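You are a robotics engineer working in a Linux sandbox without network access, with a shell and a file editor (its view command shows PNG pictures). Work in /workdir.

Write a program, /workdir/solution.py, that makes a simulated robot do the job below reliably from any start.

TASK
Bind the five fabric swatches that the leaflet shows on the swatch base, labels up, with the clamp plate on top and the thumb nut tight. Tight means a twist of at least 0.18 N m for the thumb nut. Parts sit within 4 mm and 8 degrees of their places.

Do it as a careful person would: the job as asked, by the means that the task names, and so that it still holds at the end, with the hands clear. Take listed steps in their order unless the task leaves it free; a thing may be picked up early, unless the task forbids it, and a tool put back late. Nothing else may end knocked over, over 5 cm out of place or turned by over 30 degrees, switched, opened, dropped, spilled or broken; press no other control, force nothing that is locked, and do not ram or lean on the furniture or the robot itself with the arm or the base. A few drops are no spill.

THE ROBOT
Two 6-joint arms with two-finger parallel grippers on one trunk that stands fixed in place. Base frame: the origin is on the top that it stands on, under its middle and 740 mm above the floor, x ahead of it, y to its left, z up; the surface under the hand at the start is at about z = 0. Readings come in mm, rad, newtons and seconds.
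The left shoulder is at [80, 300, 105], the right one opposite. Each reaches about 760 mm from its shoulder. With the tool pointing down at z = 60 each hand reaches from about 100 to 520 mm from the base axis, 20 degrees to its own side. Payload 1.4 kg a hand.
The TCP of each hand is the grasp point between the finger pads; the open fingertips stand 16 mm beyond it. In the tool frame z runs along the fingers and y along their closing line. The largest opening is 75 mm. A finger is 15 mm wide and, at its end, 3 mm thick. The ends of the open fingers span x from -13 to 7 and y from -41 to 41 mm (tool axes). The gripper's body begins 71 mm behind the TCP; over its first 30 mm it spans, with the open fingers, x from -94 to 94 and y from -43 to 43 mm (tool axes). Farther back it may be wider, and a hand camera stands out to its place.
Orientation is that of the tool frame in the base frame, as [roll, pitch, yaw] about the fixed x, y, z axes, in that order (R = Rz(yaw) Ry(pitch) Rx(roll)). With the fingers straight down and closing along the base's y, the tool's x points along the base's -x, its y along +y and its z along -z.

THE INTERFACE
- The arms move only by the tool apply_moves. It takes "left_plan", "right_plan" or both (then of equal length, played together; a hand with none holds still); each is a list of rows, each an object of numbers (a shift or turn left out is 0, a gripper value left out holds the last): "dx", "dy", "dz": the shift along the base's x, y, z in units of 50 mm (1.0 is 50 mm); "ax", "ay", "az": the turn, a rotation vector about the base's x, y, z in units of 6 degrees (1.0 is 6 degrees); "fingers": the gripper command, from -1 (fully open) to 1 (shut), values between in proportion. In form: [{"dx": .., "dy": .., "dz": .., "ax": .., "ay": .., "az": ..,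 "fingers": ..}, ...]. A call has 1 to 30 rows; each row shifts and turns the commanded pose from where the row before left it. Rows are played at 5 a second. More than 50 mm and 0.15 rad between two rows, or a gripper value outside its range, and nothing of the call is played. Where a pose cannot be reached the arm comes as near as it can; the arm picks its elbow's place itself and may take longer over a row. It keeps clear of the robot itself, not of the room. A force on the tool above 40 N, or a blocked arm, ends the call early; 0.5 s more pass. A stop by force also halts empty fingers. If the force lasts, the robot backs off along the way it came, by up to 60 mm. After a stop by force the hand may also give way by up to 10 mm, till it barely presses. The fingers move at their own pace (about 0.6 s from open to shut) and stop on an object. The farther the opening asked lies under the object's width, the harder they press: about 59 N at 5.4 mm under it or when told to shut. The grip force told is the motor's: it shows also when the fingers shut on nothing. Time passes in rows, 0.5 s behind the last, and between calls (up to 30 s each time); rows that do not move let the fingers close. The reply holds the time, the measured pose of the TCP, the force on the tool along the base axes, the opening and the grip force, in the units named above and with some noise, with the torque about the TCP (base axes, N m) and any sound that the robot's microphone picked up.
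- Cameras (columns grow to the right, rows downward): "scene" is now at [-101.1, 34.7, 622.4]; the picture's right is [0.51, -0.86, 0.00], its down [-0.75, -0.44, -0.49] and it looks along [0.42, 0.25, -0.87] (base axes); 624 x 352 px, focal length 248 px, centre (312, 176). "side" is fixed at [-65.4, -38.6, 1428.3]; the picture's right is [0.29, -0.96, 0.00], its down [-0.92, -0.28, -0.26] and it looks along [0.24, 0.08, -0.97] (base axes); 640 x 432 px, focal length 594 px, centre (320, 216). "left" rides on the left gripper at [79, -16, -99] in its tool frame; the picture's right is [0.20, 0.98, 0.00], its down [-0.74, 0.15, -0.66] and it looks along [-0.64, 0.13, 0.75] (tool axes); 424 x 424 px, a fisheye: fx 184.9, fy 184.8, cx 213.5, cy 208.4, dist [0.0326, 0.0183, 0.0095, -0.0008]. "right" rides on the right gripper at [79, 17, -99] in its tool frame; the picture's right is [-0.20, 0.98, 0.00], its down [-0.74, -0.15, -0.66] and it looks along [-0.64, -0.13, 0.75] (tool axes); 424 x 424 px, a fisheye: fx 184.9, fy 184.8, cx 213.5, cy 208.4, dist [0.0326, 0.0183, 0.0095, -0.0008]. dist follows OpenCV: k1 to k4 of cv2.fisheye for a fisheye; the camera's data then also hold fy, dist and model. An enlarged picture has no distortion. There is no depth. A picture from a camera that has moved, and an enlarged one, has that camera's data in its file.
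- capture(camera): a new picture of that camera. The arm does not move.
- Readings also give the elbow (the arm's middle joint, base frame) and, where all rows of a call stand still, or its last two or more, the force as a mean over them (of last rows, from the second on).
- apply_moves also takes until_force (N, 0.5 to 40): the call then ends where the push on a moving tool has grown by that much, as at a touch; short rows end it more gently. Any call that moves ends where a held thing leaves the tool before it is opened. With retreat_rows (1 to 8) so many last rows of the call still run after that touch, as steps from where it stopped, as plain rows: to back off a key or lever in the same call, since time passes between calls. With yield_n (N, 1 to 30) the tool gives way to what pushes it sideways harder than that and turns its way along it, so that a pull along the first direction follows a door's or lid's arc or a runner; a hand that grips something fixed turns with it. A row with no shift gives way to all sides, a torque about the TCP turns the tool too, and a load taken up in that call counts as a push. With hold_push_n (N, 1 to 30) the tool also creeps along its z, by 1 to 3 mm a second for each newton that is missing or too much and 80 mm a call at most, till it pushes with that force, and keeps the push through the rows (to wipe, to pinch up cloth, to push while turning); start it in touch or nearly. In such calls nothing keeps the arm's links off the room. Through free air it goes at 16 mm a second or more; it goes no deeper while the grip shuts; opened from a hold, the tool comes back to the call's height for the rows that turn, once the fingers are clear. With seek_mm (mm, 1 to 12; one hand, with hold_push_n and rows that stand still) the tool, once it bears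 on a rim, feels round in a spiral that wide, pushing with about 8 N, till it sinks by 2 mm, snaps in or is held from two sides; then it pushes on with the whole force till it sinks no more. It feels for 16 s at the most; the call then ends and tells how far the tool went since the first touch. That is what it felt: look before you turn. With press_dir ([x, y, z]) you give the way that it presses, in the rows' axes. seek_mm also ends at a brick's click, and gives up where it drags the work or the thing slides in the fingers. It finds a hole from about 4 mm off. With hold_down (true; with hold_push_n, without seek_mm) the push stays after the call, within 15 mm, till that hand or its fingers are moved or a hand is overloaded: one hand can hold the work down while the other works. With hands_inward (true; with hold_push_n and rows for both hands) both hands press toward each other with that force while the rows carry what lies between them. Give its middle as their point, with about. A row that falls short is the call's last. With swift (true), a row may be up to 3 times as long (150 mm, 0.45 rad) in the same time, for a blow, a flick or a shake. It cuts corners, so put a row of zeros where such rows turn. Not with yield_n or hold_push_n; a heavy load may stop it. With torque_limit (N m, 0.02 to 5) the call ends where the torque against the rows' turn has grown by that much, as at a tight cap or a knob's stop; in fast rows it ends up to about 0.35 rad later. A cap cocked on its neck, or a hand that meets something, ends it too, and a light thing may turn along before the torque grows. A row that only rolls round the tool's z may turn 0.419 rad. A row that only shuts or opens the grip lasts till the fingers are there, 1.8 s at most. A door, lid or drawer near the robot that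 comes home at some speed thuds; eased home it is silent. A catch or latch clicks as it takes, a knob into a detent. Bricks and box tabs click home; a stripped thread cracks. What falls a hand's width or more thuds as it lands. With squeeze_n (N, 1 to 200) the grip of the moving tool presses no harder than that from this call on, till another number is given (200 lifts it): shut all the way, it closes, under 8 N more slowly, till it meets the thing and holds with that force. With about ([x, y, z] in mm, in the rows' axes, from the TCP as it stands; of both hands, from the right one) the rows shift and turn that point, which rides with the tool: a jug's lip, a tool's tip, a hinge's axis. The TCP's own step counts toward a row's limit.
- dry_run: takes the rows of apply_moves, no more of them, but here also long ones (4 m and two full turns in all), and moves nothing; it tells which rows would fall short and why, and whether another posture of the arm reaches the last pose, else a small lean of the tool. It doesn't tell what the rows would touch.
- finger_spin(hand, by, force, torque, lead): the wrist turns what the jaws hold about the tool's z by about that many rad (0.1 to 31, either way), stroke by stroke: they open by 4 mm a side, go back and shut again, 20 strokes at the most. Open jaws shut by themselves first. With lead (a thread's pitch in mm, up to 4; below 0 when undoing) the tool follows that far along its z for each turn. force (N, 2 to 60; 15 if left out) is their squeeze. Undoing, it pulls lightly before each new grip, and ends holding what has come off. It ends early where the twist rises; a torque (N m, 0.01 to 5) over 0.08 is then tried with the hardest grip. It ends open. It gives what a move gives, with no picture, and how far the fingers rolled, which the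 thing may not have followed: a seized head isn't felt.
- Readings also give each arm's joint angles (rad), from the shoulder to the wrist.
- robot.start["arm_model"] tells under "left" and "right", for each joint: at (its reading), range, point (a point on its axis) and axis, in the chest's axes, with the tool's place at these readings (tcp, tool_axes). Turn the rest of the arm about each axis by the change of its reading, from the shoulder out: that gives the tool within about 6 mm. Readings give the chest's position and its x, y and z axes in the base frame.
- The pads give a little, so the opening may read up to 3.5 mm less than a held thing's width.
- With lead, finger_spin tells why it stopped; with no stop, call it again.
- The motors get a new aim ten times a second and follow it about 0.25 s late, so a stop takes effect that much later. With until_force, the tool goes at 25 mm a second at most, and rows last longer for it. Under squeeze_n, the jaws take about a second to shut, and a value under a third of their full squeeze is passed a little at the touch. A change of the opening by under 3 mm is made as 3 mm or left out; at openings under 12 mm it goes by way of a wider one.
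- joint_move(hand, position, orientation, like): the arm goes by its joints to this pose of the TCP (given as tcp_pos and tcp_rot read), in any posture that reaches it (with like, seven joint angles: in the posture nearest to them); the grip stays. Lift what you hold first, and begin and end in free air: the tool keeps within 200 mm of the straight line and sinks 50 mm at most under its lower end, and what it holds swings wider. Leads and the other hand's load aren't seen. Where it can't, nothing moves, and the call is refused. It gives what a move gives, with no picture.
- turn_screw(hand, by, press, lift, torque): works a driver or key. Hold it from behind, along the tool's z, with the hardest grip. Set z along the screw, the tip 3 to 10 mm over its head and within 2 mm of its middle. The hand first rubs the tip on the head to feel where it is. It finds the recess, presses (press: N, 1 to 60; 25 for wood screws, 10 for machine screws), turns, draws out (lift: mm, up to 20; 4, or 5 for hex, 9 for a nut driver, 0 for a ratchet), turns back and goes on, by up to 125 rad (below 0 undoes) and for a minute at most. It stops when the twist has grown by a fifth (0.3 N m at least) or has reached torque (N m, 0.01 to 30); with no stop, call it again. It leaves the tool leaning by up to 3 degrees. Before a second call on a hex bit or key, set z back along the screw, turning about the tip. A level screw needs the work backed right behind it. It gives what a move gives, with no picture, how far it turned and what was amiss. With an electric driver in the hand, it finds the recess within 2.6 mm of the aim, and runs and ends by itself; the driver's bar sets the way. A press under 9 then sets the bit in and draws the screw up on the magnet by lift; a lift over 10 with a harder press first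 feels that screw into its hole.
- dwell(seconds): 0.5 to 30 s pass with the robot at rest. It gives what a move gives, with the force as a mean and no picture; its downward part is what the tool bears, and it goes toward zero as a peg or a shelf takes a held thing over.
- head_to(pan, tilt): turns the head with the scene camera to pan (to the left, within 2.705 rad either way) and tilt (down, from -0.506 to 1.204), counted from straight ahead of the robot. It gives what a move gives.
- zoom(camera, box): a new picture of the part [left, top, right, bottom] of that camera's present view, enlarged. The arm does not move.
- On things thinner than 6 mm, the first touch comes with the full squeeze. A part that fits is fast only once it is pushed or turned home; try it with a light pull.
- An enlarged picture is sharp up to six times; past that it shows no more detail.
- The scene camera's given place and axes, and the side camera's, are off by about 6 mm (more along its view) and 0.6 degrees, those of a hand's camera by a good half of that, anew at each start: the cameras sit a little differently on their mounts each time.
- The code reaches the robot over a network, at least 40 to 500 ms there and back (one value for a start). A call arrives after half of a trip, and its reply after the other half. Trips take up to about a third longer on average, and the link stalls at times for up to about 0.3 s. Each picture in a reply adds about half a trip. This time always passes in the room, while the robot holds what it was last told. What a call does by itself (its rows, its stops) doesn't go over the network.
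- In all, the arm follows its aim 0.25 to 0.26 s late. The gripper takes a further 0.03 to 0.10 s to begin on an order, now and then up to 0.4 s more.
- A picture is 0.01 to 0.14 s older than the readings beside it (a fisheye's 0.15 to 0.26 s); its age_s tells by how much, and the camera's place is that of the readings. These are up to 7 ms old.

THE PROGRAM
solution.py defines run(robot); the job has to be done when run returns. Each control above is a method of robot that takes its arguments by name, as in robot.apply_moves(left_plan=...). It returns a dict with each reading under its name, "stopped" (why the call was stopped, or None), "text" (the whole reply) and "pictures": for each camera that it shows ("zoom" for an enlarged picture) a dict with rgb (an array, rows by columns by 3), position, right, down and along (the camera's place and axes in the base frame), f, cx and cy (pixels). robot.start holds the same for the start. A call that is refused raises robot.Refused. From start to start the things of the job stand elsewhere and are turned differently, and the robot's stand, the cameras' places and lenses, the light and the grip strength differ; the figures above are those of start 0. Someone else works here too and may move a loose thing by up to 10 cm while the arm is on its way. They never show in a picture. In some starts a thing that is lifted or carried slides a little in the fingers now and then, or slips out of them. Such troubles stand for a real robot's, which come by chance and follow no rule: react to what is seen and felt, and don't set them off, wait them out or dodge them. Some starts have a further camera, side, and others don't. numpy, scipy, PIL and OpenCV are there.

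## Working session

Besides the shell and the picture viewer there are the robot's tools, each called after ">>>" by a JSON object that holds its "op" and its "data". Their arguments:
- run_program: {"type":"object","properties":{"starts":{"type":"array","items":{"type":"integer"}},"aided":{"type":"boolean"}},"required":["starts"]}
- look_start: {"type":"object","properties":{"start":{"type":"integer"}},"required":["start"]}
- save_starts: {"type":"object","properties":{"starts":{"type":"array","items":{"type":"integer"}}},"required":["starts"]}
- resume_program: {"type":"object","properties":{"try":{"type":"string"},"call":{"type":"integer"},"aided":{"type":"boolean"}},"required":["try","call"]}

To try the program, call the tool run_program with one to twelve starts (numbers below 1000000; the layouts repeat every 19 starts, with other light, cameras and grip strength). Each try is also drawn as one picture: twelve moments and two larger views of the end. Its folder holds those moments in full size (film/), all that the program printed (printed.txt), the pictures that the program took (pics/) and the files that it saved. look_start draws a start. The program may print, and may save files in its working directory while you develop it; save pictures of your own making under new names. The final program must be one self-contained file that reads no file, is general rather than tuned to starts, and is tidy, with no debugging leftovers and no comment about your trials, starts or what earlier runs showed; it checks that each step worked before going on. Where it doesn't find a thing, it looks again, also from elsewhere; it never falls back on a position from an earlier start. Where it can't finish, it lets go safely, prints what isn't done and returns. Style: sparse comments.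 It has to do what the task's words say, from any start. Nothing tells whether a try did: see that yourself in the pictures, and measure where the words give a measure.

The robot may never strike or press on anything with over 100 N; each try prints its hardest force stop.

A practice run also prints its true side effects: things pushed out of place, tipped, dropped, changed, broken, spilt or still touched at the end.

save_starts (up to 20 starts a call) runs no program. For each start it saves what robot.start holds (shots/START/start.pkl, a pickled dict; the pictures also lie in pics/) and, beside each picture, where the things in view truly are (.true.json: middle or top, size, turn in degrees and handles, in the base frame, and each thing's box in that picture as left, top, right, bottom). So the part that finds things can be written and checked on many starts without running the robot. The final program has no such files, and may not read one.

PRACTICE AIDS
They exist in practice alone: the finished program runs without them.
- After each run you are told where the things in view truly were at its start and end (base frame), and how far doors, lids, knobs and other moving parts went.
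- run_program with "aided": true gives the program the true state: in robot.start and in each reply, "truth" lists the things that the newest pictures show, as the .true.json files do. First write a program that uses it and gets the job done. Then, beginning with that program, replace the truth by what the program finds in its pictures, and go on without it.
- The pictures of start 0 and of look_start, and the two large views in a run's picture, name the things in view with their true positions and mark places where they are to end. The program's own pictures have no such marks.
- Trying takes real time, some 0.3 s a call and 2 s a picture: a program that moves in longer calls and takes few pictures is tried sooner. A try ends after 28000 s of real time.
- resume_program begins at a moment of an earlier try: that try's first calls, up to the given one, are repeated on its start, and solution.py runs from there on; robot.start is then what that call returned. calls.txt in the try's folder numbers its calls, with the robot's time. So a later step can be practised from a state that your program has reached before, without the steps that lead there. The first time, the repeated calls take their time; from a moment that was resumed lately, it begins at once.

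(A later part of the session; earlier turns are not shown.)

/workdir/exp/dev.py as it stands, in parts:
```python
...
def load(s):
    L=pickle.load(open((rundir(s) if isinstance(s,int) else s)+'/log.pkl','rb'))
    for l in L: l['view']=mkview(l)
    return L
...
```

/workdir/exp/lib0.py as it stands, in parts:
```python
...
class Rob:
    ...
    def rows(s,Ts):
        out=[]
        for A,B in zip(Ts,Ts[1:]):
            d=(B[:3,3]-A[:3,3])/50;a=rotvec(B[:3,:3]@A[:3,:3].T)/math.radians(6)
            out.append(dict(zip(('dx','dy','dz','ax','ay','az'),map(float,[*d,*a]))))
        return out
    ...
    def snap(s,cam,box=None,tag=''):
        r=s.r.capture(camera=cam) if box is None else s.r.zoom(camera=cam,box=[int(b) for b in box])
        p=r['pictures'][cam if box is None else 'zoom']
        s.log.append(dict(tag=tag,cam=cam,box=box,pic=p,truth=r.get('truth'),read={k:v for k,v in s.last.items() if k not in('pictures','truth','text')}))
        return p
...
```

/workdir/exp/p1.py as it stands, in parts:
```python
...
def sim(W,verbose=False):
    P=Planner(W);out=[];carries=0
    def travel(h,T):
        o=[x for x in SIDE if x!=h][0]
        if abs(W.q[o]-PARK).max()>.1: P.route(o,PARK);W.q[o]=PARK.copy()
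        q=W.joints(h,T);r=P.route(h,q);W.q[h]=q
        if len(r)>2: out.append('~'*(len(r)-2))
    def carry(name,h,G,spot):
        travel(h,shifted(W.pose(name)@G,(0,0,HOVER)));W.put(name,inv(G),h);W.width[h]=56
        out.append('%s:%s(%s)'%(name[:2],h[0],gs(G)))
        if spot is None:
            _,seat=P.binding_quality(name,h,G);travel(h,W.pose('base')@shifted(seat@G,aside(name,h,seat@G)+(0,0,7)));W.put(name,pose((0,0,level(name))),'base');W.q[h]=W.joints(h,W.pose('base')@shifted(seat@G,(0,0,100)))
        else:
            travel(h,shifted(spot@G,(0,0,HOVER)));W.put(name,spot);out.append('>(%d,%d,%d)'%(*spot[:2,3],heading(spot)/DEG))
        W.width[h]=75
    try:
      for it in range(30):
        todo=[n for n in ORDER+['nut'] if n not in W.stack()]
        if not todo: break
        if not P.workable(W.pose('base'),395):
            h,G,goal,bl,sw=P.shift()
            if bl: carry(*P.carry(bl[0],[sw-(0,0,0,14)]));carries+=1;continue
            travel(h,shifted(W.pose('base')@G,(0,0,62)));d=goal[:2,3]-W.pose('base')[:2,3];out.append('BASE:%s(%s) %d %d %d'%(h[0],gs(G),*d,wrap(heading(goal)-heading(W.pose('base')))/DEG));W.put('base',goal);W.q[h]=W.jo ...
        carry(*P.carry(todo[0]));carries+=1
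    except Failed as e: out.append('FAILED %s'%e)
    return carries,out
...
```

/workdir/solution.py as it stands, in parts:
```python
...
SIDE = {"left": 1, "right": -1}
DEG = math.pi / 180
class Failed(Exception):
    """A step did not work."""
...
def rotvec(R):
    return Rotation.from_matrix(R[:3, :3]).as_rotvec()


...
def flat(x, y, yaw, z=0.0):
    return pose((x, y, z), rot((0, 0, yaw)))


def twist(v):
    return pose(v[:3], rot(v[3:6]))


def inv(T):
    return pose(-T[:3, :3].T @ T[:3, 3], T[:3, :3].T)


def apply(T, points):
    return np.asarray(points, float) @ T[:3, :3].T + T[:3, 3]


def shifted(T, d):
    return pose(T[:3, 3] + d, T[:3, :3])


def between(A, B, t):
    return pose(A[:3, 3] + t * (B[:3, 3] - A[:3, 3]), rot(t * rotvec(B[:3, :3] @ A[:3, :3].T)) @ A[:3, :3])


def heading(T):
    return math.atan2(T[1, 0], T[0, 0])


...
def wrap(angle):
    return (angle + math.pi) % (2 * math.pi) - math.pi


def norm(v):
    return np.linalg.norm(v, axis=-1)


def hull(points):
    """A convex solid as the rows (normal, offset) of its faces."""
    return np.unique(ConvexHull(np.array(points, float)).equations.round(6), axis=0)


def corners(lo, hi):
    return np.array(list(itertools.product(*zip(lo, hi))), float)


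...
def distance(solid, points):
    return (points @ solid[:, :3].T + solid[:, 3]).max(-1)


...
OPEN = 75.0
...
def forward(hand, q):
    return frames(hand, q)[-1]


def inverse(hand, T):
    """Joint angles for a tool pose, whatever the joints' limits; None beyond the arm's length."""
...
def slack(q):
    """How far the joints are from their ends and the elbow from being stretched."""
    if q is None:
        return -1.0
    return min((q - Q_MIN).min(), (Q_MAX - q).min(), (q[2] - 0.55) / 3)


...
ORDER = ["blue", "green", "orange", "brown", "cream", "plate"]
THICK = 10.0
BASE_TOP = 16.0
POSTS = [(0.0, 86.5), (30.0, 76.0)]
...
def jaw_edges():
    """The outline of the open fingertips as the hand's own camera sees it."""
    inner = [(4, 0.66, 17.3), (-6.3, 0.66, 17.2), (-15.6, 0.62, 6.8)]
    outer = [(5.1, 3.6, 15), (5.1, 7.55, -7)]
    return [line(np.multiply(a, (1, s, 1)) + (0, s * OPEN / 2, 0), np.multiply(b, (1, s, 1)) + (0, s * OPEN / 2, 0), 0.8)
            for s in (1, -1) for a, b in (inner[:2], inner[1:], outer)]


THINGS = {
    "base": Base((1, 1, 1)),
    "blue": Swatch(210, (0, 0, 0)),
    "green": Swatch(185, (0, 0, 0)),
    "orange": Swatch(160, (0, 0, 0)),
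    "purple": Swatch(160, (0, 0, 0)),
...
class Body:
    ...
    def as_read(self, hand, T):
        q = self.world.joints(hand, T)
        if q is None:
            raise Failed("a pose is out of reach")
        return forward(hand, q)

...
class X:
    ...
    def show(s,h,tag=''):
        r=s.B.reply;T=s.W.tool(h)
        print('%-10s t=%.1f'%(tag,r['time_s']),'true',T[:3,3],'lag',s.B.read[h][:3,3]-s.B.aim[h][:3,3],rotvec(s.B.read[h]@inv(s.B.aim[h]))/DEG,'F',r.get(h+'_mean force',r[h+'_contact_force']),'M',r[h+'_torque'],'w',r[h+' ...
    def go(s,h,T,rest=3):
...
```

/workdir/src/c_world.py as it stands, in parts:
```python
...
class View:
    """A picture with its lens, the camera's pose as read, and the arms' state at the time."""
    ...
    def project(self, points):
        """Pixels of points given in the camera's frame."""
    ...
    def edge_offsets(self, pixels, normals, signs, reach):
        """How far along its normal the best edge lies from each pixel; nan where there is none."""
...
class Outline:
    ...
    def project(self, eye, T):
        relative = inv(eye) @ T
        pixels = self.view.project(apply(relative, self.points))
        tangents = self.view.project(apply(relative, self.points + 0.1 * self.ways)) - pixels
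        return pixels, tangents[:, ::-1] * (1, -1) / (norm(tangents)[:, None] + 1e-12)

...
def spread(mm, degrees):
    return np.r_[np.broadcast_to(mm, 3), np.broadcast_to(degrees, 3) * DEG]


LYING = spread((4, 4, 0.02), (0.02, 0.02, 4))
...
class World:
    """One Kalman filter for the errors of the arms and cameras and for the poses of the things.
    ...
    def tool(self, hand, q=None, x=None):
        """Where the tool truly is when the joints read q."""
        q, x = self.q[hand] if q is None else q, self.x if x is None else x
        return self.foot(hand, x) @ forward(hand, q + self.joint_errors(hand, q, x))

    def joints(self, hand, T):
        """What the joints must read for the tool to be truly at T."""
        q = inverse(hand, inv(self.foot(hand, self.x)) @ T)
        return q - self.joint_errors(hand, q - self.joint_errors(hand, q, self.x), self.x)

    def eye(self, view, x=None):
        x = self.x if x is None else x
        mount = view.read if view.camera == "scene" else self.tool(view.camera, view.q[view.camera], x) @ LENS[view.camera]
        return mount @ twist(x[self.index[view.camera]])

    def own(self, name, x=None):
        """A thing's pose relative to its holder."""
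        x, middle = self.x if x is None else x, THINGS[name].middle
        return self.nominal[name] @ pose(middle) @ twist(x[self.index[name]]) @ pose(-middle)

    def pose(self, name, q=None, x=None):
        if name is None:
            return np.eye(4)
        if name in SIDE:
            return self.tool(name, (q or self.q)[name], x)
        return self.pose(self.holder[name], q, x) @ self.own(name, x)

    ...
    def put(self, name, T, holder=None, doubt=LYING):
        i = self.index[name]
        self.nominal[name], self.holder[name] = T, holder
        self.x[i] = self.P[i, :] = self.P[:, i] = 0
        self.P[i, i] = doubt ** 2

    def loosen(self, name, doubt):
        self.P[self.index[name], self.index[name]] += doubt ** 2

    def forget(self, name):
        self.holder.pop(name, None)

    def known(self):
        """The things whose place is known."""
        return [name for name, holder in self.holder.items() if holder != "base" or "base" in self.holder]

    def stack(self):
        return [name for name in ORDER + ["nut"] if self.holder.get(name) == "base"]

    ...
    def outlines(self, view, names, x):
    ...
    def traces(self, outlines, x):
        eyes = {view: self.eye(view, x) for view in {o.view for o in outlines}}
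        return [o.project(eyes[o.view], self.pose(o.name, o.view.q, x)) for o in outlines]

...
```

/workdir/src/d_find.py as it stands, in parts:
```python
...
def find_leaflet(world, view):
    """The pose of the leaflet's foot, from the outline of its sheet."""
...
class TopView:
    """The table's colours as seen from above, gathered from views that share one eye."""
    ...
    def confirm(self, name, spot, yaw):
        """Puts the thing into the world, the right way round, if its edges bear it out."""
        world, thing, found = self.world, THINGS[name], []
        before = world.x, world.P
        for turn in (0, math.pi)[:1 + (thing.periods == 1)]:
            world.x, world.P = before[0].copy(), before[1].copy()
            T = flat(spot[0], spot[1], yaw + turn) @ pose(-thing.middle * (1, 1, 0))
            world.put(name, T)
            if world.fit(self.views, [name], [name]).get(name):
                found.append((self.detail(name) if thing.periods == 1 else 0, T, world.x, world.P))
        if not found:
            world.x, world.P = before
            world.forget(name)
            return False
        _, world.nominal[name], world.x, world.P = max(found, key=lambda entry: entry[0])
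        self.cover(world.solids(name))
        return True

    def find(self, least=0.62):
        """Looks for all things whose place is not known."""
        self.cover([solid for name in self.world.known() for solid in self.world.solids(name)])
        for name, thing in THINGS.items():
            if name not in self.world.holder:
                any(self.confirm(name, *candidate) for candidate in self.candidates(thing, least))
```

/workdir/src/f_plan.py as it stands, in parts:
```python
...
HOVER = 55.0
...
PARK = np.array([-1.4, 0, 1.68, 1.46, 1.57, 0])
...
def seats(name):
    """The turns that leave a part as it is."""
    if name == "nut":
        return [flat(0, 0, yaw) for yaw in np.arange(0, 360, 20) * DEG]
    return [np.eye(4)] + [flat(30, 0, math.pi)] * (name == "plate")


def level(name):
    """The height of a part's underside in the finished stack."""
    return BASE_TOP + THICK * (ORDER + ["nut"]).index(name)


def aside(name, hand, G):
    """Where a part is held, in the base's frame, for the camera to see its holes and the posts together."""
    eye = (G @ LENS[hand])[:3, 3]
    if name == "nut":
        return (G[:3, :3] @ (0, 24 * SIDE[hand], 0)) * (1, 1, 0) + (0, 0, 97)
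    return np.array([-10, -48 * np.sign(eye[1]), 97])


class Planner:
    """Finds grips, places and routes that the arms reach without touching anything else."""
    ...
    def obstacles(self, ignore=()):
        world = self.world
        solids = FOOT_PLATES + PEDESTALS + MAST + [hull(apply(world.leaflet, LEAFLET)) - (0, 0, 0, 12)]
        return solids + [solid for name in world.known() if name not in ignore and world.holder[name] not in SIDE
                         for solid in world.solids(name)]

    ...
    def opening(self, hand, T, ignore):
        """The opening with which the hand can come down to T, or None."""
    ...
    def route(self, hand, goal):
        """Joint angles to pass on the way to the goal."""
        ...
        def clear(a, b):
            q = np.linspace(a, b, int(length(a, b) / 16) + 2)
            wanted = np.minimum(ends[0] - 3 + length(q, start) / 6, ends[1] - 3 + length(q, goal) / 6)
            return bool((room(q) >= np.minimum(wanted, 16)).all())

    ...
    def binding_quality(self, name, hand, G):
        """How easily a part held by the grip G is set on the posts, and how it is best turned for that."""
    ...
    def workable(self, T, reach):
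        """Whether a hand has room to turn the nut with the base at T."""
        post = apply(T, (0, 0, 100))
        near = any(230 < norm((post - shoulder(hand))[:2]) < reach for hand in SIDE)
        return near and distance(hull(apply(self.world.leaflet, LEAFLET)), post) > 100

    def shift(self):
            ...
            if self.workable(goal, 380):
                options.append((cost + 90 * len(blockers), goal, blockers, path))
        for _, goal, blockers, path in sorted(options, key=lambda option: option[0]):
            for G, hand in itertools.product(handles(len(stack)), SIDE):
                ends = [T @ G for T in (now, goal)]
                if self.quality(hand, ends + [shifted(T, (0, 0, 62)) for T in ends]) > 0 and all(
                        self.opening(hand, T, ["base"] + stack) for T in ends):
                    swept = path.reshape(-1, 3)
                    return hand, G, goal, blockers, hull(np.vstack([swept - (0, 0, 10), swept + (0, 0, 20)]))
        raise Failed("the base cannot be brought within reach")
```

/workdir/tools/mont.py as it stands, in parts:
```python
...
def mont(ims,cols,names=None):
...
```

```bash
cd /workdir
cat > src/e_body.py <<'E'


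# ---------------------------------------------------------------- moving and looking

class Body:
    """Leads the arms and takes pictures. Goals are true poses; the world turns them into poses as read."""

    def __init__(self, robot, world):
        self.robot, self.world, self.read = robot, world, {}
        self.note(robot.start)
        self.aim = dict(self.read)
        self.trim = np.zeros(3)
        self.whole = {}

    def note(self, reply):
        self.reply = reply
        for hand in SIDE:
            turn = Rotation.from_euler("xyz", reply[hand + "_tcp_rot"]).as_matrix()
            self.read[hand] = pose(reply[hand + "_tcp_pos"], turn)
            q, exact = np.delete(reply[hand + "_joint angles"], 2), inverse(hand, self.read[hand])
            self.world.q[hand] = exact if abs(exact - q).max() < 0.01 else q
            self.world.width[hand] = reply[hand + "_width"]

    def play(self, paths, rest=2, **options):
        """Leads each hand's aim through its list of poses as read. Returns why it was stopped, if it was."""
        length = max(map(len, paths.values())) + rest
        plans = {}
        for hand, path in paths.items():
            path = [self.aim[hand]] + path
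            path += path[-1:] * (length + 1 - len(path))
            steps = [np.r_[(B[:3, 3] - A[:3, 3]) / 50, rotvec(B @ inv(A)) / (6 * DEG)] for A, B in zip(path, path[1:])]
            plans[hand + "_plan"] = [dict(zip(("dx", "dy", "dz", "ax", "ay", "az"), step.round(5).tolist())) for step in steps]
        for k in range(0, length, 30):
            self.note(self.robot.apply_moves(**{key: rows[k:k + 30] for key, rows in plans.items()}, **options))
            if self.reply["stopped"]:
                self.aim.update({hand: self.read[hand] for hand in paths})
                return self.reply["stopped"]
            self.aim.update({hand: path[min(k + 30, len(path)) - 1] for hand, path in paths.items()})
        return None

    def move(self, paths, rest=2):
        stopped = self.play(paths, rest)
        if stopped:
            raise Failed(stopped)

    def as_read(self, hand, T):
        q = self.world.joints(hand, T)
        if not np.isfinite(q).all():
            raise Failed("a pose is out of reach")
        return forward(hand, q)

    def straight(self, hand, goal, step):
        start = self.aim[hand]
        n = math.ceil(max(norm(goal[:3, 3] - start[:3, 3]) / step, norm(rotvec(goal @ inv(start))) / min(0.12, 0.012 * step), 1))
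        return [between(start, goal, (k + 1) / n) for k in range(n)]

    def line(self, hand, T, step=12, rest=2):
        self.move({hand: self.straight(hand, shifted(self.as_read(hand, T), self.trim), step)}, rest)

    def swing(self, hand, route, step=32):
        """Poses as read along straight lines between the route's joint angles."""
        path = []
        for a, b in zip(route, route[1:]):
            fine = forward(hand, np.linspace(a, b, 41))
            shift = norm(np.diff(fine[:, :3, 3], axis=0)).max() * 40
            n = math.ceil(max(shift / step, norm(rotvec(fine[1] @ inv(fine[0]))) * 40 / (0.0038 * step), 1))
            path += list(forward(hand, np.linspace(a, b, n + 1)[1:]))
        return self.straight(hand, path[0], 45) + path[1:]

    def follow(self, hand, route):
        """Goes through free air along a route, and makes up for any shortfall at its end."""
        goal, self.trim = forward(hand, route[-1]), np.zeros(3)
        self.move({hand: self.swing(hand, route)}, 3)
        for _ in range(2):
            if norm(self.read[hand][:3, 3] - goal[:3, 3]) < 6 and norm(rotvec(goal @ inv(self.read[hand]))) < 2.5 * DEG:
                return
            self.aim[hand] = self.read[hand]
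            self.move({hand: self.straight(hand, goal, 15)}, 3)
        if norm(self.read[hand][:3, 3] - goal[:3, 3]) > 10:
            raise Failed("the arm falls short")

    def steer(self, hand, goal, heights, point):
        """Comes down toward a goal by those heights over it and trims out the sticky joints' lag at a point of the tool.

        Returns what is left of the error; it ends early where something holds the tool up.
        """
        for k, height in enumerate(heights):
            self.line(hand, shifted(goal, (0, 0, height)), 5, 0)
            error = apply(goal, point) + (0, 0, height) - apply(self.world.tool(hand), point)
            if error[2] < -5.5:
                break
            if 0 < k < len(heights) - 1:
                self.trim = np.clip(self.trim + error * (0.7, 0.7, 0.5), -8, 8)
        return error

    def fingers(self, hand, width, **options):
        row = {"fingers": float(np.clip(1 - 2 * width / OPEN, -1, 1))}
        self.note(self.robot.apply_moves(**{hand + "_plan": [row, {}]}, **options))
        return self.world.width[hand]

    def wait(self, seconds):
        self.note(self.robot.dwell(seconds=seconds))

    def view(self, camera, window=None):
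        if window is None:
            picture = self.whole[camera] = self.robot.capture(camera=camera)["pictures"][camera]
        else:
            picture = self.robot.zoom(camera=camera, box=[int(v) for v in window])["pictures"]["zoom"]
        return View(camera, picture, self.world.q, self.world.width)

    def close_up(self, hand, points, least=70):
        """An enlarged picture of some points, from the hand's camera."""
        view = View(hand, self.whole[hand], self.world.q, self.world.width)
        view.q = dict(self.world.q)
        pixels = np.clip(view.project(apply(inv(self.world.eye(view)), points)), 0, view.size)
        half = min(max(least / 2, np.ptp(pixels, axis=0).max() / 2 + 8), 120)
        middle = np.clip((pixels.max(0) + pixels.min(0)) / 2, half, view.size - half)
        return self.view(hand, [*middle - half, *middle + half])
E
cat > src/g_job.py <<'E'


# ---------------------------------------------------------------- the job

PADS = (0, 0, 11.0)
IN_HAND = spread((2.0, 0.5, 1.5), (1, 2.5, 1))
ON_POSTS = spread((0.45, 0.45, 0.15), (0.1, 0.1, 0.9))
LOOKOUTS = [(0.0, 0.15, 0.0), (0.75, 0.2, 0.6), (-0.5, 0.0, -1.0), (-1.0, -0.15, 0.0), (1.2, 0.0, 0.0), (0.3, 0.35, -0.9),
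            (-0.3, 0.35, 0.9), (0.4, -0.3, 1.9), (-0.6, -0.3, -1.9)]


def spiral(k):
    """The k-th of a row of points that fill a disc from its middle."""
    return 1.05 * math.sqrt(k + (k > 0)) * np.array([math.cos(2.4 * k), math.sin(2.4 * k), 0])


class Job:
    def __init__(self, robot):
        self.world = World()
        self.body = Body(robot, self.world)
        self.planner = Planner(self.world)
        self.bias = {hand: np.zeros(3) for hand in SIDE}
        self.tight = False

    # ------------------------------------------------------------ looking

    def missing(self):
        return [name for name in ["base"] + ORDER + ["nut"] if name not in self.world.holder]

    def study(self, views):
        """Checks the known things against the views and looks for the others. Returns those that were seen."""
        world = self.world
        verdict = world.fit(views, THINGS)
        doubted = {name: world.pose(name) for name in verdict if not verdict[name] and world.holder[name] is None}
        for name in doubted:
            world.forget(name)
        sought = [name for name in THINGS if name not in world.holder]
        if sought:
            TopView(world, views).find()
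        seen = [name for name in verdict if verdict[name]] + [name for name in sought if name in world.holder]
        for name, T in doubted.items():
            if name not in seen:
                world.put(name, T)
        return seen

    def look(self, hand):
        return self.study([self.body.view(hand)])

    def inspect(self, hand, names, points):
        """Measures things closely. Returns whether all of them are about where they were thought to be."""
        world = self.world
        verdict = world.fit([self.body.close_up(hand, points)], names + world.stack() * ("base" in names), names)
        return all(verdict.get(name) for name in names)

    def overview(self):
        """Looks over the table with the head's camera, in enlarged tiles."""
        world, body = self.world, self.body
        body.note(body.robot.head_to(pan=0, tilt=0.95))
        whole = body.view("scene")
        if world.leaflet is None:
            world.leaflet = find_leaflet(world, whole)
        pixels = whole.project(apply(inv(world.eye(whole)), corners((0, -650, 0), (680, 750, 0))))
        lo, hi = np.clip([pixels.min(0), pixels.max(0)], 0, whole.size)
        tile = (hi - lo) / (3, 2)
        starts = [lo + tile * k for k in itertools.product(range(3), range(2))]
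        self.study([body.view("scene", [*np.maximum(a - 5, 0), *np.minimum(a + tile + 5, whole.size)]) for a in starts])

    def prepare(self):
        """Finds the fingertips in the hands' pictures and swings both arms out of the head's view."""
        world, body = self.world, self.body
        for hand in SIDE:
            body.view(hand)
            tips = np.vstack([points for points, _, _ in jaw_edges()])
            if not any(world.fit([body.close_up(hand, apply(world.tool(hand), tips))], [hand]).get(hand) for _ in range(3)):
                print(f"The {hand} fingertips were not made out.")
        body.move({hand: body.swing(hand, [world.q[hand], np.r_[world.q[hand][0], PARK[1:]], PARK]) for hand in SIDE}, 3)

    def search(self):
        """Looks from one place after another until the base and all parts have been found."""
        world = self.world
        free = [hand for hand in SIDE if not world.held(hand)]
        for hand in free:
            self.go(hand, PARK)
        self.overview()
        if world.leaflet is None:
            raise Failed("the leaflet is not to be seen")
        for (turn, lean, roll), hand in itertools.product(LOOKOUTS, free):
            if not self.missing():
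                return
            try:
                self.go(hand, np.array([turn, lean, 1.68 - lean, 1.46, 1.57, roll]))
            except Failed:
                continue
            self.look(hand)
        if self.missing():
            raise Failed("not found: " + ", ".join(self.missing()))

    # ------------------------------------------------------------ moving

    def go(self, hand, q):
        world = self.world
        if abs(world.q[hand] - q).max() < 0.03:
            return
        for other in SIDE:
            if other != hand and q is not PARK and not world.held(other):
                self.go(other, PARK)
        self.body.follow(hand, self.planner.route(hand, q))

    def travel(self, hand, T):
        q = self.world.joints(hand, T)
        if slack(q) < 0:
            raise Failed("a pose is out of reach")
        self.go(hand, q)

    def rise(self, hand, height):
        """Lifts the tool straight up to a height, or as far toward it as the arm can."""
        T = self.world.tool(hand)
        for up in np.arange(height - T[2, 3], 2, -5):
            if slack(self.world.joints(hand, shifted(T, (0, 0, up)))) > 0:
                self.body.trim = np.zeros(3)
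                self.body.line(hand, shifted(T, (0, 0, up)), 10)
                return

    def holds(self, hand, name):
        return abs(self.world.width[hand] - (2 * THINGS[name].hi[1] - 1.2)) < 3.5

    # ------------------------------------------------------------ taking and putting down

    def approach(self, name, hand, G, hover):
        """Brings the open hand round a thing, by the grip G, looking at it twice on the way."""
        world, body = self.world, self.body
        ignore = [name] + world.stack() * (name == "base")
        before = world.pose(name)
        body.fingers(hand, OPEN)
        self.travel(hand, shifted(before @ G, (0, 0, hover)))
        world.loosen(name, LYING)
        seen = name in self.look(hand)
        pads = apply(G, PADS)
        spots = np.clip(pads + corners((-45, -45, -20), (45, 45, 0)), THINGS[name].lo, THINGS[name].hi)
        if not seen and not self.inspect(hand, [name], apply(before, spots)):
            world.forget(name)
            raise Failed(f"the {name} part is not where it was")
        self.keep_turn(name, before)
        if norm((world.pose(name) @ G - before @ G)[:3, 3]) > 30 or abs(wrap(heading(world.pose(name)) - heading(before))) > 0.2:
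            raise Failed(f"the {name} part has been moved")
        width = self.planner.opening(hand, world.pose(name) @ G, ignore)
        if not width:
            raise Failed(f"there is no room round the {name} part")
        low = hover if name == "base" else 22
        body.line(hand, shifted(world.pose(name) @ G, (0, 0, low)))
        world.loosen(name, LYING / 2)
        if not self.inspect(hand, [name], apply(world.pose(name), spots)) and name not in self.look(hand):
            raise Failed(f"the {name} part is not where it was")
        goal = world.pose(name) @ G
        if norm((goal - world.tool(hand))[:2, 3]) > 12:
            raise Failed(f"the {name} part has been moved")
        if width < OPEN:
            body.fingers(hand, width)
        error = body.steer(hand, goal, [low - 4, *np.arange(low - 9, 8, -12), 8, 4, 0], PADS)
        if norm(error) > 4.5:
            self.planner.barred.append((hand, goal))
            raise Failed(f"the hand does not get round the {name} part")

    def keep_turn(self, name, before):
        """Of the turns that leave a part as it is, takes the one nearest to an earlier pose."""
        T = self.world.pose(name)
        seat = min(seats(name), key=lambda seat: abs(wrap(heading(T @ seat) - heading(before))))
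        if name == "nut":
            seat = flat(0, 0, heading(before) - heading(T))
        self.world.relabel(name, seat)

    def take(self, name, hand, G):
        world, body = self.world, self.body
        self.approach(name, hand, G, HOVER)
        body.fingers(hand, 0, squeeze_n=200)
        if not self.holds(hand, name):
            raise Failed(f"the grip missed the {name} part")
        off = inv(world.tool(hand)) @ world.pose(name) @ G
        world.put(name, twist(np.r_[off[:3, 3], rotvec(off)] * (1, 0, 1, 0, 1, 0)) @ inv(G), hand, IN_HAND)
        self.rise(hand, world.tool(hand)[2, 3] + HOVER - 5)
        if not self.holds(hand, name):
            raise Failed(f"the {name} part slipped out")

    def put_down(self, name, hand, spot):
        world, body = self.world, self.body
        goal = spot @ inv(world.own(name))
        self.travel(hand, shifted(goal, (0, 0, HOVER - 10)))
        self.look(hand)
        width = self.planner.opening(hand, goal, [name])
        points = apply(spot, THINGS[name].footprint)
        if not width or min(distance(solid, points).min() for solid in self.planner.obstacles()) < 2:
            raise Failed("the place is no longer free")
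        error = body.steer(hand, spot @ inv(world.own(name)), (20, 12, 6, 2, -1), PADS)
        if error[2] < -7:
            self.planner.barred.append((hand, goal))
            raise Failed(f"the {name} part does not come down on the table")
        T = world.pose(name)
        body.fingers(hand, width)
        world.put(name, flat(T[0, 3], T[1, 3], heading(T)))
        self.rise(hand, goal[2, 3] + HOVER)

    def shift_base(self):
        """Slides the base to where a hand can work over its posts, after clearing its way."""
        world, body = self.world, self.body
        hand, G, goal, blockers, swept = self.planner.shift()
        if blockers:
            return self.carry(blockers[0], [swept])
        self.approach("base", hand, G, 62)
        start = world.pose("base")
        if abs(body.fingers(hand, 0, squeeze_n=200) - (55 if len(world.stack()) > 1 else 36)) > 4:
            raise Failed("the grip missed the base")
        held = inv(start) @ world.tool(hand)
        n = math.ceil(max(norm((goal - start)[:3, 3]) / 6, abs(wrap(heading(goal) - heading(start))) / 0.03, 1))
        try:
            body.move({hand: [shifted(body.as_read(hand, between(start, goal, k / n) @ G), body.trim) for k in range(1, n + 1)]})
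        finally:
            T = world.tool(hand) @ inv(held)
            world.put("base", flat(T[0, 3], T[1, 3], heading(T)))
        body.aim[hand] = body.read[hand]
        body.fingers(hand, OPEN)
        self.rise(hand, G[2, 3] + 62)
        self.look(hand)

    # ------------------------------------------------------------ binding

    def over(self, name, offset, yaw=0.0):
        """The tool's pose that puts a held part at an offset in the base's frame."""
        return self.world.pose("base") @ flat(offset[0], offset[1], yaw, offset[2]) @ inv(self.world.own(name))

    def height(self, name):
        return (inv(self.world.pose("base")) @ self.world.pose(name))[2, 3]

    def post_points(self):
        top = BASE_TOP + THICK * len(self.world.stack())
        return apply(self.world.pose("base"), corners((-25, -34, top - 10), (45, 34, 87)))

    def sight(self, name, hand):
        """Holds the part beside the posts and measures both in one picture."""
        world = self.world
        for attempt in range(5):
            quality, seat = self.planner.binding_quality(name, hand, inv(world.own(name)))
            if quality < -0.03:
                break
            world.relabel(name, inv(seat))
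            beside = aside(name, hand, inv(world.own(name))) + (6 * attempt, 0, 0)
            self.travel(hand, self.over(name, beside + (0, 0, 6)))
            before = world.pose("base")
            world.loosen("base", LYING / 2)
            world.loosen(name, IN_HAND * (1 + attempt))
            if "base" not in self.look(hand) and attempt > 0:
                world.forget("base")
                self.search()
            if norm((world.pose("base") - before)[:3, 3]) > 15:
                continue
            self.body.line(hand, self.over(name, beside), rest=3)
            world.loosen("base", LYING / 4)
            world.loosen(name, IN_HAND / 2)
            holes = apply(world.pose(name), np.clip(corners((-20, -28, 0), (45, 28, 14)), THINGS[name].lo, THINGS[name].hi))
            if self.inspect(hand, ["base", name], np.vstack([self.post_points(), holes])):
                return
        raise Failed(f"the {name} part cannot be lined up with the posts")

    def peck(self, name, hand, offset, yaw=0.0):
        """Lowers the part at an offset from the threaded post and presses lightly. Returns the height that it gets to."""
        body, top = self.body, POSTS[0][1]
        hole, goal = self.world.own(name)[:3, 3], self.over(name, offset + (0, 0, top), yaw)
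        for attempt in range(6):
            error = body.steer(hand, goal, (12, 9, 6.5, 4.5, 3) if attempt == 0 else (9, 6.5, 4.5, 3), hole)
            if norm(error[:2]) < 0.45 + 0.07 * attempt:
                break
            body.trim += 0.7 * error * (1, 1, 0)
        body.line(hand, shifted(goal, (0, 0, -5)), 2, 1)
        return self.height(name)

    def thread(self, name, hand):
        """Gets the part's hole onto the threaded post. Returns the offset at which it went on, or None."""
        self.body.line(hand, self.over(name, (0, 0, 101)))
        blocked = POSTS[0][1] - 1.3
        if name == "nut":
            blocked = self.peck(name, hand, np.array([0, 4.0, 0]))
        for k in range(8):
            offset = self.bias[hand] + spiral(k)
            if self.peck(name, hand, offset) < blocked - 1.3:
                return offset
        self.body.line(hand, self.over(name, (0, 0, 101)))
        return None

    def lower(self, name, hand, offset):
        """Leads a part that is on the threaded post down over the second post to the stack."""
        body, top = self.body, POSTS[1][1]
        hole = self.world.own(name)[:3, 3]
        for turn in np.array([0, 2.5, -2.5, 5, -5, 0, 7.5, -7.5]) * DEG:
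            body.line(hand, self.over(name, offset + (0, 0, top + 4), turn), 3, 1)
            body.line(hand, self.over(name, offset + (0, 0, top - 6), turn), 2, 1)
            if self.height(name) < top - 3:
                break
        else:
            raise Failed(f"the {name} part does not go onto the second post")
        seat = self.over(name, offset + (0, 0, level(name)), turn / 2)
        body.steer(hand, seat, [*np.arange(top - 11 - level(name), 2, -7), 1, -2], hole)
        if self.height(name) > level(name) + 3:
            raise Failed(f"the {name} part sticks on the posts")

    def bind(self, name, hand):
        world, body = self.world, self.body
        for _ in range(3):
            self.sight(name, hand)
            offset = self.thread(name, hand)
            if offset is not None:
                break
        else:
            raise Failed(f"the {name} part does not go onto the post")
        if name == "nut":
            return self.start_nut(hand)
        self.lower(name, hand, offset)
        body.fingers(hand, OPEN)
        world.put(name, pose((0, 0, level(name))), "base", ON_POSTS)
        self.rise(hand, 118)
        world.loosen("base", LYING / 2)
        if not self.inspect(hand, ["base", name], self.post_points()) and name not in self.look(hand):
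            world.forget(name)
            raise Failed(f"the {name} part is not seen on the stack")

    def start_nut(self, hand):
        raise SystemExit

    def carry(self, name, shunned=()):
        name, hand, G, spot = self.planner.carry(name, shunned)
        if not self.world.held(hand):
            self.take(name, hand, G)
        if spot is None:
            self.bind(name, hand)
        else:
            self.put_down(name, hand, spot)

    # ------------------------------------------------------------ the whole

    def todo(self):
        return [name for name in ORDER + ["nut"] if name not in self.world.stack()]

    def step(self):
        world = self.world
        held = [name for name in map(world.held, SIDE) if name]
        if held:
            self.carry(held[0])
        elif self.missing() or world.leaflet is None:
            self.search()
        elif not self.planner.workable(world.pose("base"), 395):
            self.shift_base()
        elif self.todo():
            self.carry(self.todo()[0])
        else:
            self.screw()

    def recover(self):
        """After a failed step: notes what was lost, lets go of what is not carried, and lifts the hands clear."""
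        world = self.world
        self.body.wait(0.6)
        for hand in SIDE:
            name = world.held(hand)
            if name and not self.holds(hand, name):
                world.forget(name)
            if not world.held(hand) and world.width[hand] < 62:
                self.body.fingers(hand, 66)
            self.body.aim[hand] = self.body.read[hand]
            T = world.tool(hand)
            near = "base" in world.holder and norm((T - world.pose("base"))[:2, 3]) < 90
            self.rise(hand, 120 if near else 75)

    def work(self):
        refused = self.body.robot.Refused
        self.prepare()
        failures = 0
        while not self.tight and failures < 25:
            try:
                self.step()
            except (Failed, refused) as trouble:
                print(f"Trying again: {trouble}.")
                failures += 1
                try:
                    self.recover()
                except (Failed, refused):
                    pass


def run(robot):
    Job(robot).work()
E
python3 - <<'E'
p='/workdir/src/c_world.py';s=open(p).read()
s=s.replace('''    def loosen(self, name, doubt):''','''    def relabel(self, name, turn):
        """Takes another frame for a part that looks the same in it."""
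        i, back = self.index[name], np.kron(np.eye(2), turn[:3, :3].T)
        self.nominal[name] = self.nominal[name] @ turn
        self.x[i], self.P[i, :] = back @ self.x[i], back @ self.P[i, :]
        self.P[:, i] = self.P[:, i] @ back.T

    def loosen(self, name, doubt):''')
open(p,'w').write(s)
p='/workdir/src/f_plan.py';s=open(p).read()
s=s.replace("hull(np.vstack([swept - (0, 0, 10), swept + (0, 0, 20)]))","hull(np.vstack([swept - (0, 0, 10), swept + (0, 0, 20)])) - (0, 0, 0, 14)")
open(p,'w').write(s)
p='/workdir/exp/p1.py';s=open(p).read()
s=s.replace("[sw-(0,0,0,14)]","[sw]")
open(p,'w').write(s)
E
cat > exp/hook.py <<'E'


# ==== dev hooks
import pickle,time,os,base64,zlib,traceback
np.set_printoptions(precision=2,suppress=True,linewidth=190)
LOG=[];EV=[];ST={'calls':0,'depth':0,'job':None}
def draw(W,view,names):
    im=view.rgb[:,:,::-1].copy();os_=W.outlines(view,[n for n in names if n in W.known() or n in SIDE],W.x)
    for o,(px,n) in zip(os_,W.traces(os_,W.x)):
        e=view.edge_offsets(px,n,o.signs,2.5)
        for p,ee in zip(px,e): cv2.circle(im,tuple(p.round().astype(int)),1,(0,255,0) if abs(ee)<1.6 else (0,0,255),-1)
    return im
def say(*a):
    j=ST['job'];EV.append('%4d %6.1f %s%s'%(ST['calls'],j.body.reply['time_s'] if j else 0,' '*ST['depth'],' '.join(str(x) for x in a)))
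def P3(T): return '(%.1f,%.1f,%.1f|%.1f)'%(*T[:3,3],heading(T)/DEG)
def fmt(a): return P3(a) if isinstance(a,np.ndarray) and a.shape==(4,4) else '..' if isinstance(a,np.ndarray) and a.size>6 or isinstance(a,list) and a and not isinstance(a[0],(str,int,float)) else '%.2f'%a if isinstance(a,float) else str(a)
def trace(cls,name,after=None,before=True):
    f=getattr(cls,name)
    def g(self,*a,**k):
        if before: say(name,*map(fmt,a))
        ST['depth']+=1
        try: r=f(self,*a,**k)
        except Failed as e:
            if not getattr(e,'said',0): say('FAIL',e);e.said=1
            raise
        finally: ST['depth']-=1
        if after: after(self,r,*a,**k)
        return r
    setattr(cls,name,g)
for n in 'search take put_down shift_base bind sight lower recover screw start_nut'.split():
    if hasattr(Job,n): trace(Job,n)
def rel(W,n):
    T=inv(W.pose('base'))@W.pose(n);return '%s %s'%(T[:3,3],rotvec(T)/DEG)
trace(Job,'peck',lambda s,r,n,h,*a:say('peck',*map(fmt,a),'->',rel(s.world,n),'F',s.body.reply[h+'_contact_force'],'trim',s.body.trim),False)
trace(Job,'approach',lambda s,r,n,h,G,*a:say('round',(inv(s.world.pose(n)@G)@s.world.tool(h))[:3,3],'F',s.body.reply[h+'_contact_force'],'trim',s.body.trim),False)
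trace(Body,'fingers',lambda s,r,h,w,**k:say('fingers',w,'->',r,s.reply[h+'_finger_force']) if w<1 else None,False)
trace(Planner,'route',lambda s,r,h,g:say('route',h,len(r),s.world.tool(h,np.array(r))[:,:3,3].round().tolist()) if len(r)>2 else None,False)
trace(Body,'play',lambda s,r,*a,**k:say('STOP',r) if r else None,False)
def keep(W,views,names,tag):
    for v in views: LOG.append(('%d %s'%(ST['calls'],tag),v.camera,None,cv2.imencode('.jpg',draw(W,v,names),[1,88])[1]))
def _study(s,r,views): say('study',views[0].camera,'seen',r,'lost',[n for n in THINGS if n not in s.world.holder]);keep(s.world,views,THINGS,'study')
trace(Job,'study',_study,False)
_fit=World.fit
def fit(self,views,names,needed=()):
    ST['fit']=(views,names);r=_fit(self,views,names,needed);ST['verdict']=r
    if views[0].camera in SIDE and RAW: RAWS.append((ST['calls'],{k:v for k,v in views[0].__dict__.items() if k not in('smooth','tensor')},list(names),list(needed)))
    if len(names)>8 and not all(r.values()): say('doubt',[n for n in r if not r[n]])
    return r
World.fit=fit;RAW=False;RAWS=[]
def _inspect(s,r,h,names,pts):
    W=s.world;say('inspect',names,r if r else ST['verdict'],*([rel(W,names[1])] if len(names)>1 else []));keep(W,*ST['fit'],'insp '+names[-1]+('' if r else ' BAD'))
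trace(Job,'inspect',_inspect,False)
class Counting:
    def __init__(s,r): s.r=r;s.start=r.start;s.Refused=r.Refused
    def __getattr__(s,n):
        f=getattr(s.r,n)
        def g(**k): ST['calls']+=1;return f(**k)
        return g
def snapshot(j): return pickle.dumps(({k:v for k,v in j.world.__dict__.items()},j.body.aim,{c:{k:(v if k!='rgb' else np.zeros(v.shape,np.uint8)) for k,v in p.items()} for c,p in j.body.whole.items()},{k:v for k,v in j.__dict__.items() if k not in('world','body','planner')},ST['calls']))
SNAP={}
_step=Job.step
def step(self): SNAP[ST['calls']]=zlib.compress(snapshot(self));say('== step');return _step(self)
Job.step=step
RESUME=None
def run(robot):
    t0=time.time();j=Job(Counting(robot));ST['job']=j
    if RESUME:
        w,j.body.aim,j.body.whole,d,ST['calls']=pickle.loads(zlib.decompress(base64.b64decode(RESUME)));j.world.__dict__.update(w);j.__dict__.update(d);j.prepare=lambda:None
    try: (EXPERIMENT(j) if 'EXPERIMENT' in globals() else j.work())
    except SystemExit: pass
    except Exception: say(traceback.format_exc());print(traceback.format_exc()[-700:])
    finally:
        open('events.txt','w').write('\n'.join(EV)+'\n');pickle.dump(LOG,open('log.pkl','wb'));pickle.dump(SNAP,open('snap.pkl','wb'))
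        if RAWS: pickle.dump(RAWS,open('raw.pkl','wb'))
        print('END stack',j.world.stack(),'tight',j.tight,'calls',ST['calls'],'pecks',sum(' peck ' in e for e in EV),'real %.0f'%(time.time()-t0))
E
cat > tools/bd.sh <<'E'
#!/bin/sh
# bd.sh [exp name|-] [run dir prefix] [call]
cd /workdir; cat src/[a-y]_*.py exp/hook.py > solution.py
if [ -n "$1" ] && [ "$1" != "-" ]; then cat exp/$1.py >> solution.py; fi
if [ -n "$2" ]; then python3 -c "
import pickle,glob,base64
S=pickle.load(open(sorted(glob.glob('runs/*$2*'))[-1]+'/snap.pkl','rb'));print('RESUME=%r'%base64.b64encode(S[$3]))" >> solution.py; fi
python3 -m py_compile solution.py
E
chmod +x tools/bd.sh
cat > tools/ml.py <<'E'
import sys,pickle,cv2,glob
sys.path.insert(0,'/workdir/tools')
from mont import mont
d=sorted(glob.glob('/workdir/runs/*'+sys.argv[1]+'*'))[-1];L=pickle.load(open(d+'/log.pkl','rb'))
idx=list(range(len(L)))
if len(sys.argv)>2: idx=eval(sys.argv[2],{'I':idx,'T':lambda *t:[i for i in idx if any(x in L[i][0] for x in t)],'C':lambda a,b:[i for i in idx if a<=int(L[i][0].split()[0])<=b]})
print(d,len(L),len(idx));idx=idx[:16]
cv2.imwrite('/workdir/tmp/a.png',mont([cv2.imdecode(L[i][3],1) for i in idx],min(4,len(idx)),[L[i][0] for i in idx]))
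E
cat tools/mont.py; tools/bd.sh
```

```text
import sys,cv2,numpy as np
def mont(ims,cols,names=None):
    h=max(i.shape[0] for i in ims);w=max(i.shape[1] for i in ims)
    rows=(len(ims)+cols-1)//cols
    M=np.zeros((rows*h,cols*w,3),np.uint8)
    for k,i in enumerate(ims):
        i=i.copy()
        if i.ndim==2:i=cv2.cvtColor(i,cv2.COLOR_GRAY2BGR)
        if names: cv2.putText(i,names[k],(4,14),0,0.5,(0,0,255),1)
        M[k//cols*h:k//cols*h+i.shape[0],k%cols*w:k%cols*w+i.shape[1]]=i
    return M
if __name__=='__main__':
    out,cols,*fs=sys.argv[1:]
    cv2.imwrite(out,mont([cv2.imread(f) for f in fs],int(cols),[f.split('/')[-1] for f in fs]))
```

>>> {"op": "run_program", "data": {"starts": [23,22]}}

```text
start 23: the program ran to its end; ended at 4643 s after 1552 calls; force stops 0; side effects: none; picture: runs/016_start23/film.png
truly, at the start (base frame, mm): swatch base middle [265.0, 152.0, 44.0], turned -94.0 degrees; blue swatch middle [179.0, -141.0, 5.0], turned 14.0 degrees; green swatch middle [469.0, 316.0, 5.0], turned -170.0 degrees; orange swatch middle [372.0, 509.0, 5.0], turned -80.0 degrees; brown swatch middle [461.0, 126.0, 5.0], turned 168.0 degrees; cream swatch middle [306.0, 394.0, 5.0], turned -121.0 degrees; clamp plate middle [488.0, -99.0, 5.0], turned -15.0 degrees; thumb nut middle [218.0, 53.0, 7.0], turned 169.0 degrees; pink catalogue middle [404.0, -355.0, 9.0], turned -93.0 degrees; leaflet middle [650.0, 160.0, 133.0], turned -93.0 degrees; purple swatch middle [354.0, -20.0, 5.0], turned 90.0 degrees; grey swatch middle [354.0, 600.0, 5.0], turned 90.0 degrees
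truly, at the end (base frame, mm): swatch base middle [266.0, 153.0, 44.0], turned -94.0 degrees; blue swatch middle [274.0, 151.0, 23.0], turned -92.0 degrees; green swatch middle [469.0, 316.0, 5.0], turned -170.0 degrees; orange swatch middle [372.0, 509.0, 5.0], turned -80.0 degrees; brown swatch middle [461.0, 126.0, 5.0], turned 168.0 degrees; cream swatch middle [306.0, 394.0, 5.0], turned -121.0 degrees; clamp plate middle [488.0, -99.0, 5.0], turned -15.0 degrees; thumb nut middle [218.0, 53.0, 7.0], turned 169.0 degrees; pink catalogue middle [404.0, -355.0, 9.0], turned -93.0 degrees; grey swatch middle [354.0, 600.0, 5.0], turned 90.0 degrees; brown catalogue middle [414.0, 755.0, 9.0], turned -86.0 degrees; orange catalogue middle [434.0, -795.0, 9.0], turned -94.0 degrees
Trying again: stopped in row 6 (left hand): the held thing left the tool; the commanded pose is now the measured one.
Trying again: the blue part sticks on the posts.
Trying again: not found: blue.
Trying again: not found: blue.
Trying again: not found: blue.
Trying again: not found: blue.
Trying again: not found: blue.
Trying again: not found: blue.
Trying again: not found: blue.
Trying again: not found: blue.
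Trying again: not found: blue.
Trying again: not found: blue.
Trying again: not found: blue.
Trying again: not found: blue.
Trying again: not found: blue.
Trying again: not found: blue.
Trying again: not found: blue.
Trying again: not found: blue.
Trying again: not found: blue.
Trying again: not found: blue.
Trying again: not found: blue.
Trying again: not found: blue.
Trying again: not found: blue.
Trying again: not found: blue.
Trying again: not found: blue.
END stack [] tight False calls 1552 pecks 1 real 2483

start 22: the program ran to its end; ended at 940 s after 778 calls; force stops 0; side effects: sw nut is still touched; picture: runs/016_start22/film.png
truly, at the start (base frame, mm): swatch base middle [399.0, 81.0, 44.0], turned -84.0 degrees; blue swatch middle [343.0, -194.0, 5.0], turned -91.0 degrees; green swatch middle [239.0, 209.0, 5.0], turned -74.0 degrees; orange swatch middle [387.0, 424.0, 5.0], turned -92.0 degrees; brown swatch middle [459.0, 200.0, 5.0], turned -101.0 degrees; cream swatch middle [385.0, 326.0, 5.0], turned -84.0 degrees; clamp plate middle [207.0, -334.0, 5.0], turned -70.0 degrees; thumb nut middle [494.0, -174.0, 7.0], turned -40.0 degrees; pink catalogue middle [404.0, -455.0, 9.0], turned -93.0 degrees; purple swatch middle [354.0, -120.0, 5.0], turned 90.0 degrees; grey swatch middle [354.0, 500.0, 5.0], turned 90.0 degrees; leaflet middle [656.0, 140.0, 133.0], turned -92.0 degrees; brown catalogue middle [414.0, 655.0, 9.0], turned -86.0 degrees
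truly, at the end (base frame, mm): swatch base middle [301.0, 94.0, 44.0], turned -83.0 degrees; blue swatch middle [309.0, 93.0, 23.0], turned -81.0 degrees; green swatch middle [321.0, 96.0, 33.0], turned -82.0 degrees; orange swatch middle [334.0, 98.0, 43.0], turned -82.0 degrees; brown swatch middle [346.0, 99.0, 53.0], turned -82.0 degrees; cream swatch middle [359.0, 101.0, 63.0], turned -80.0 degrees; clamp plate middle [378.0, 104.0, 73.0], turned 99.0 degrees; thumb nut middle [393.0, 106.0, 91.0], turned -72.0 degrees; purple swatch middle [354.0, -120.0, 5.0], turned 90.0 degrees; leaflet middle [656.0, 140.0, 133.0], turned -92.0 degrees; pink catalogue middle [404.0, -455.0, 9.0], turned -93.0 degrees; grey swatch middle [354.0, 500.0, 5.0], turned 90.0 degrees
Trying again: the plate part does not go onto the second post.
END stack ['blue', 'green', 'orange', 'brown', 'cream', 'plate'] tight False calls 778 pecks 28 real 822
```

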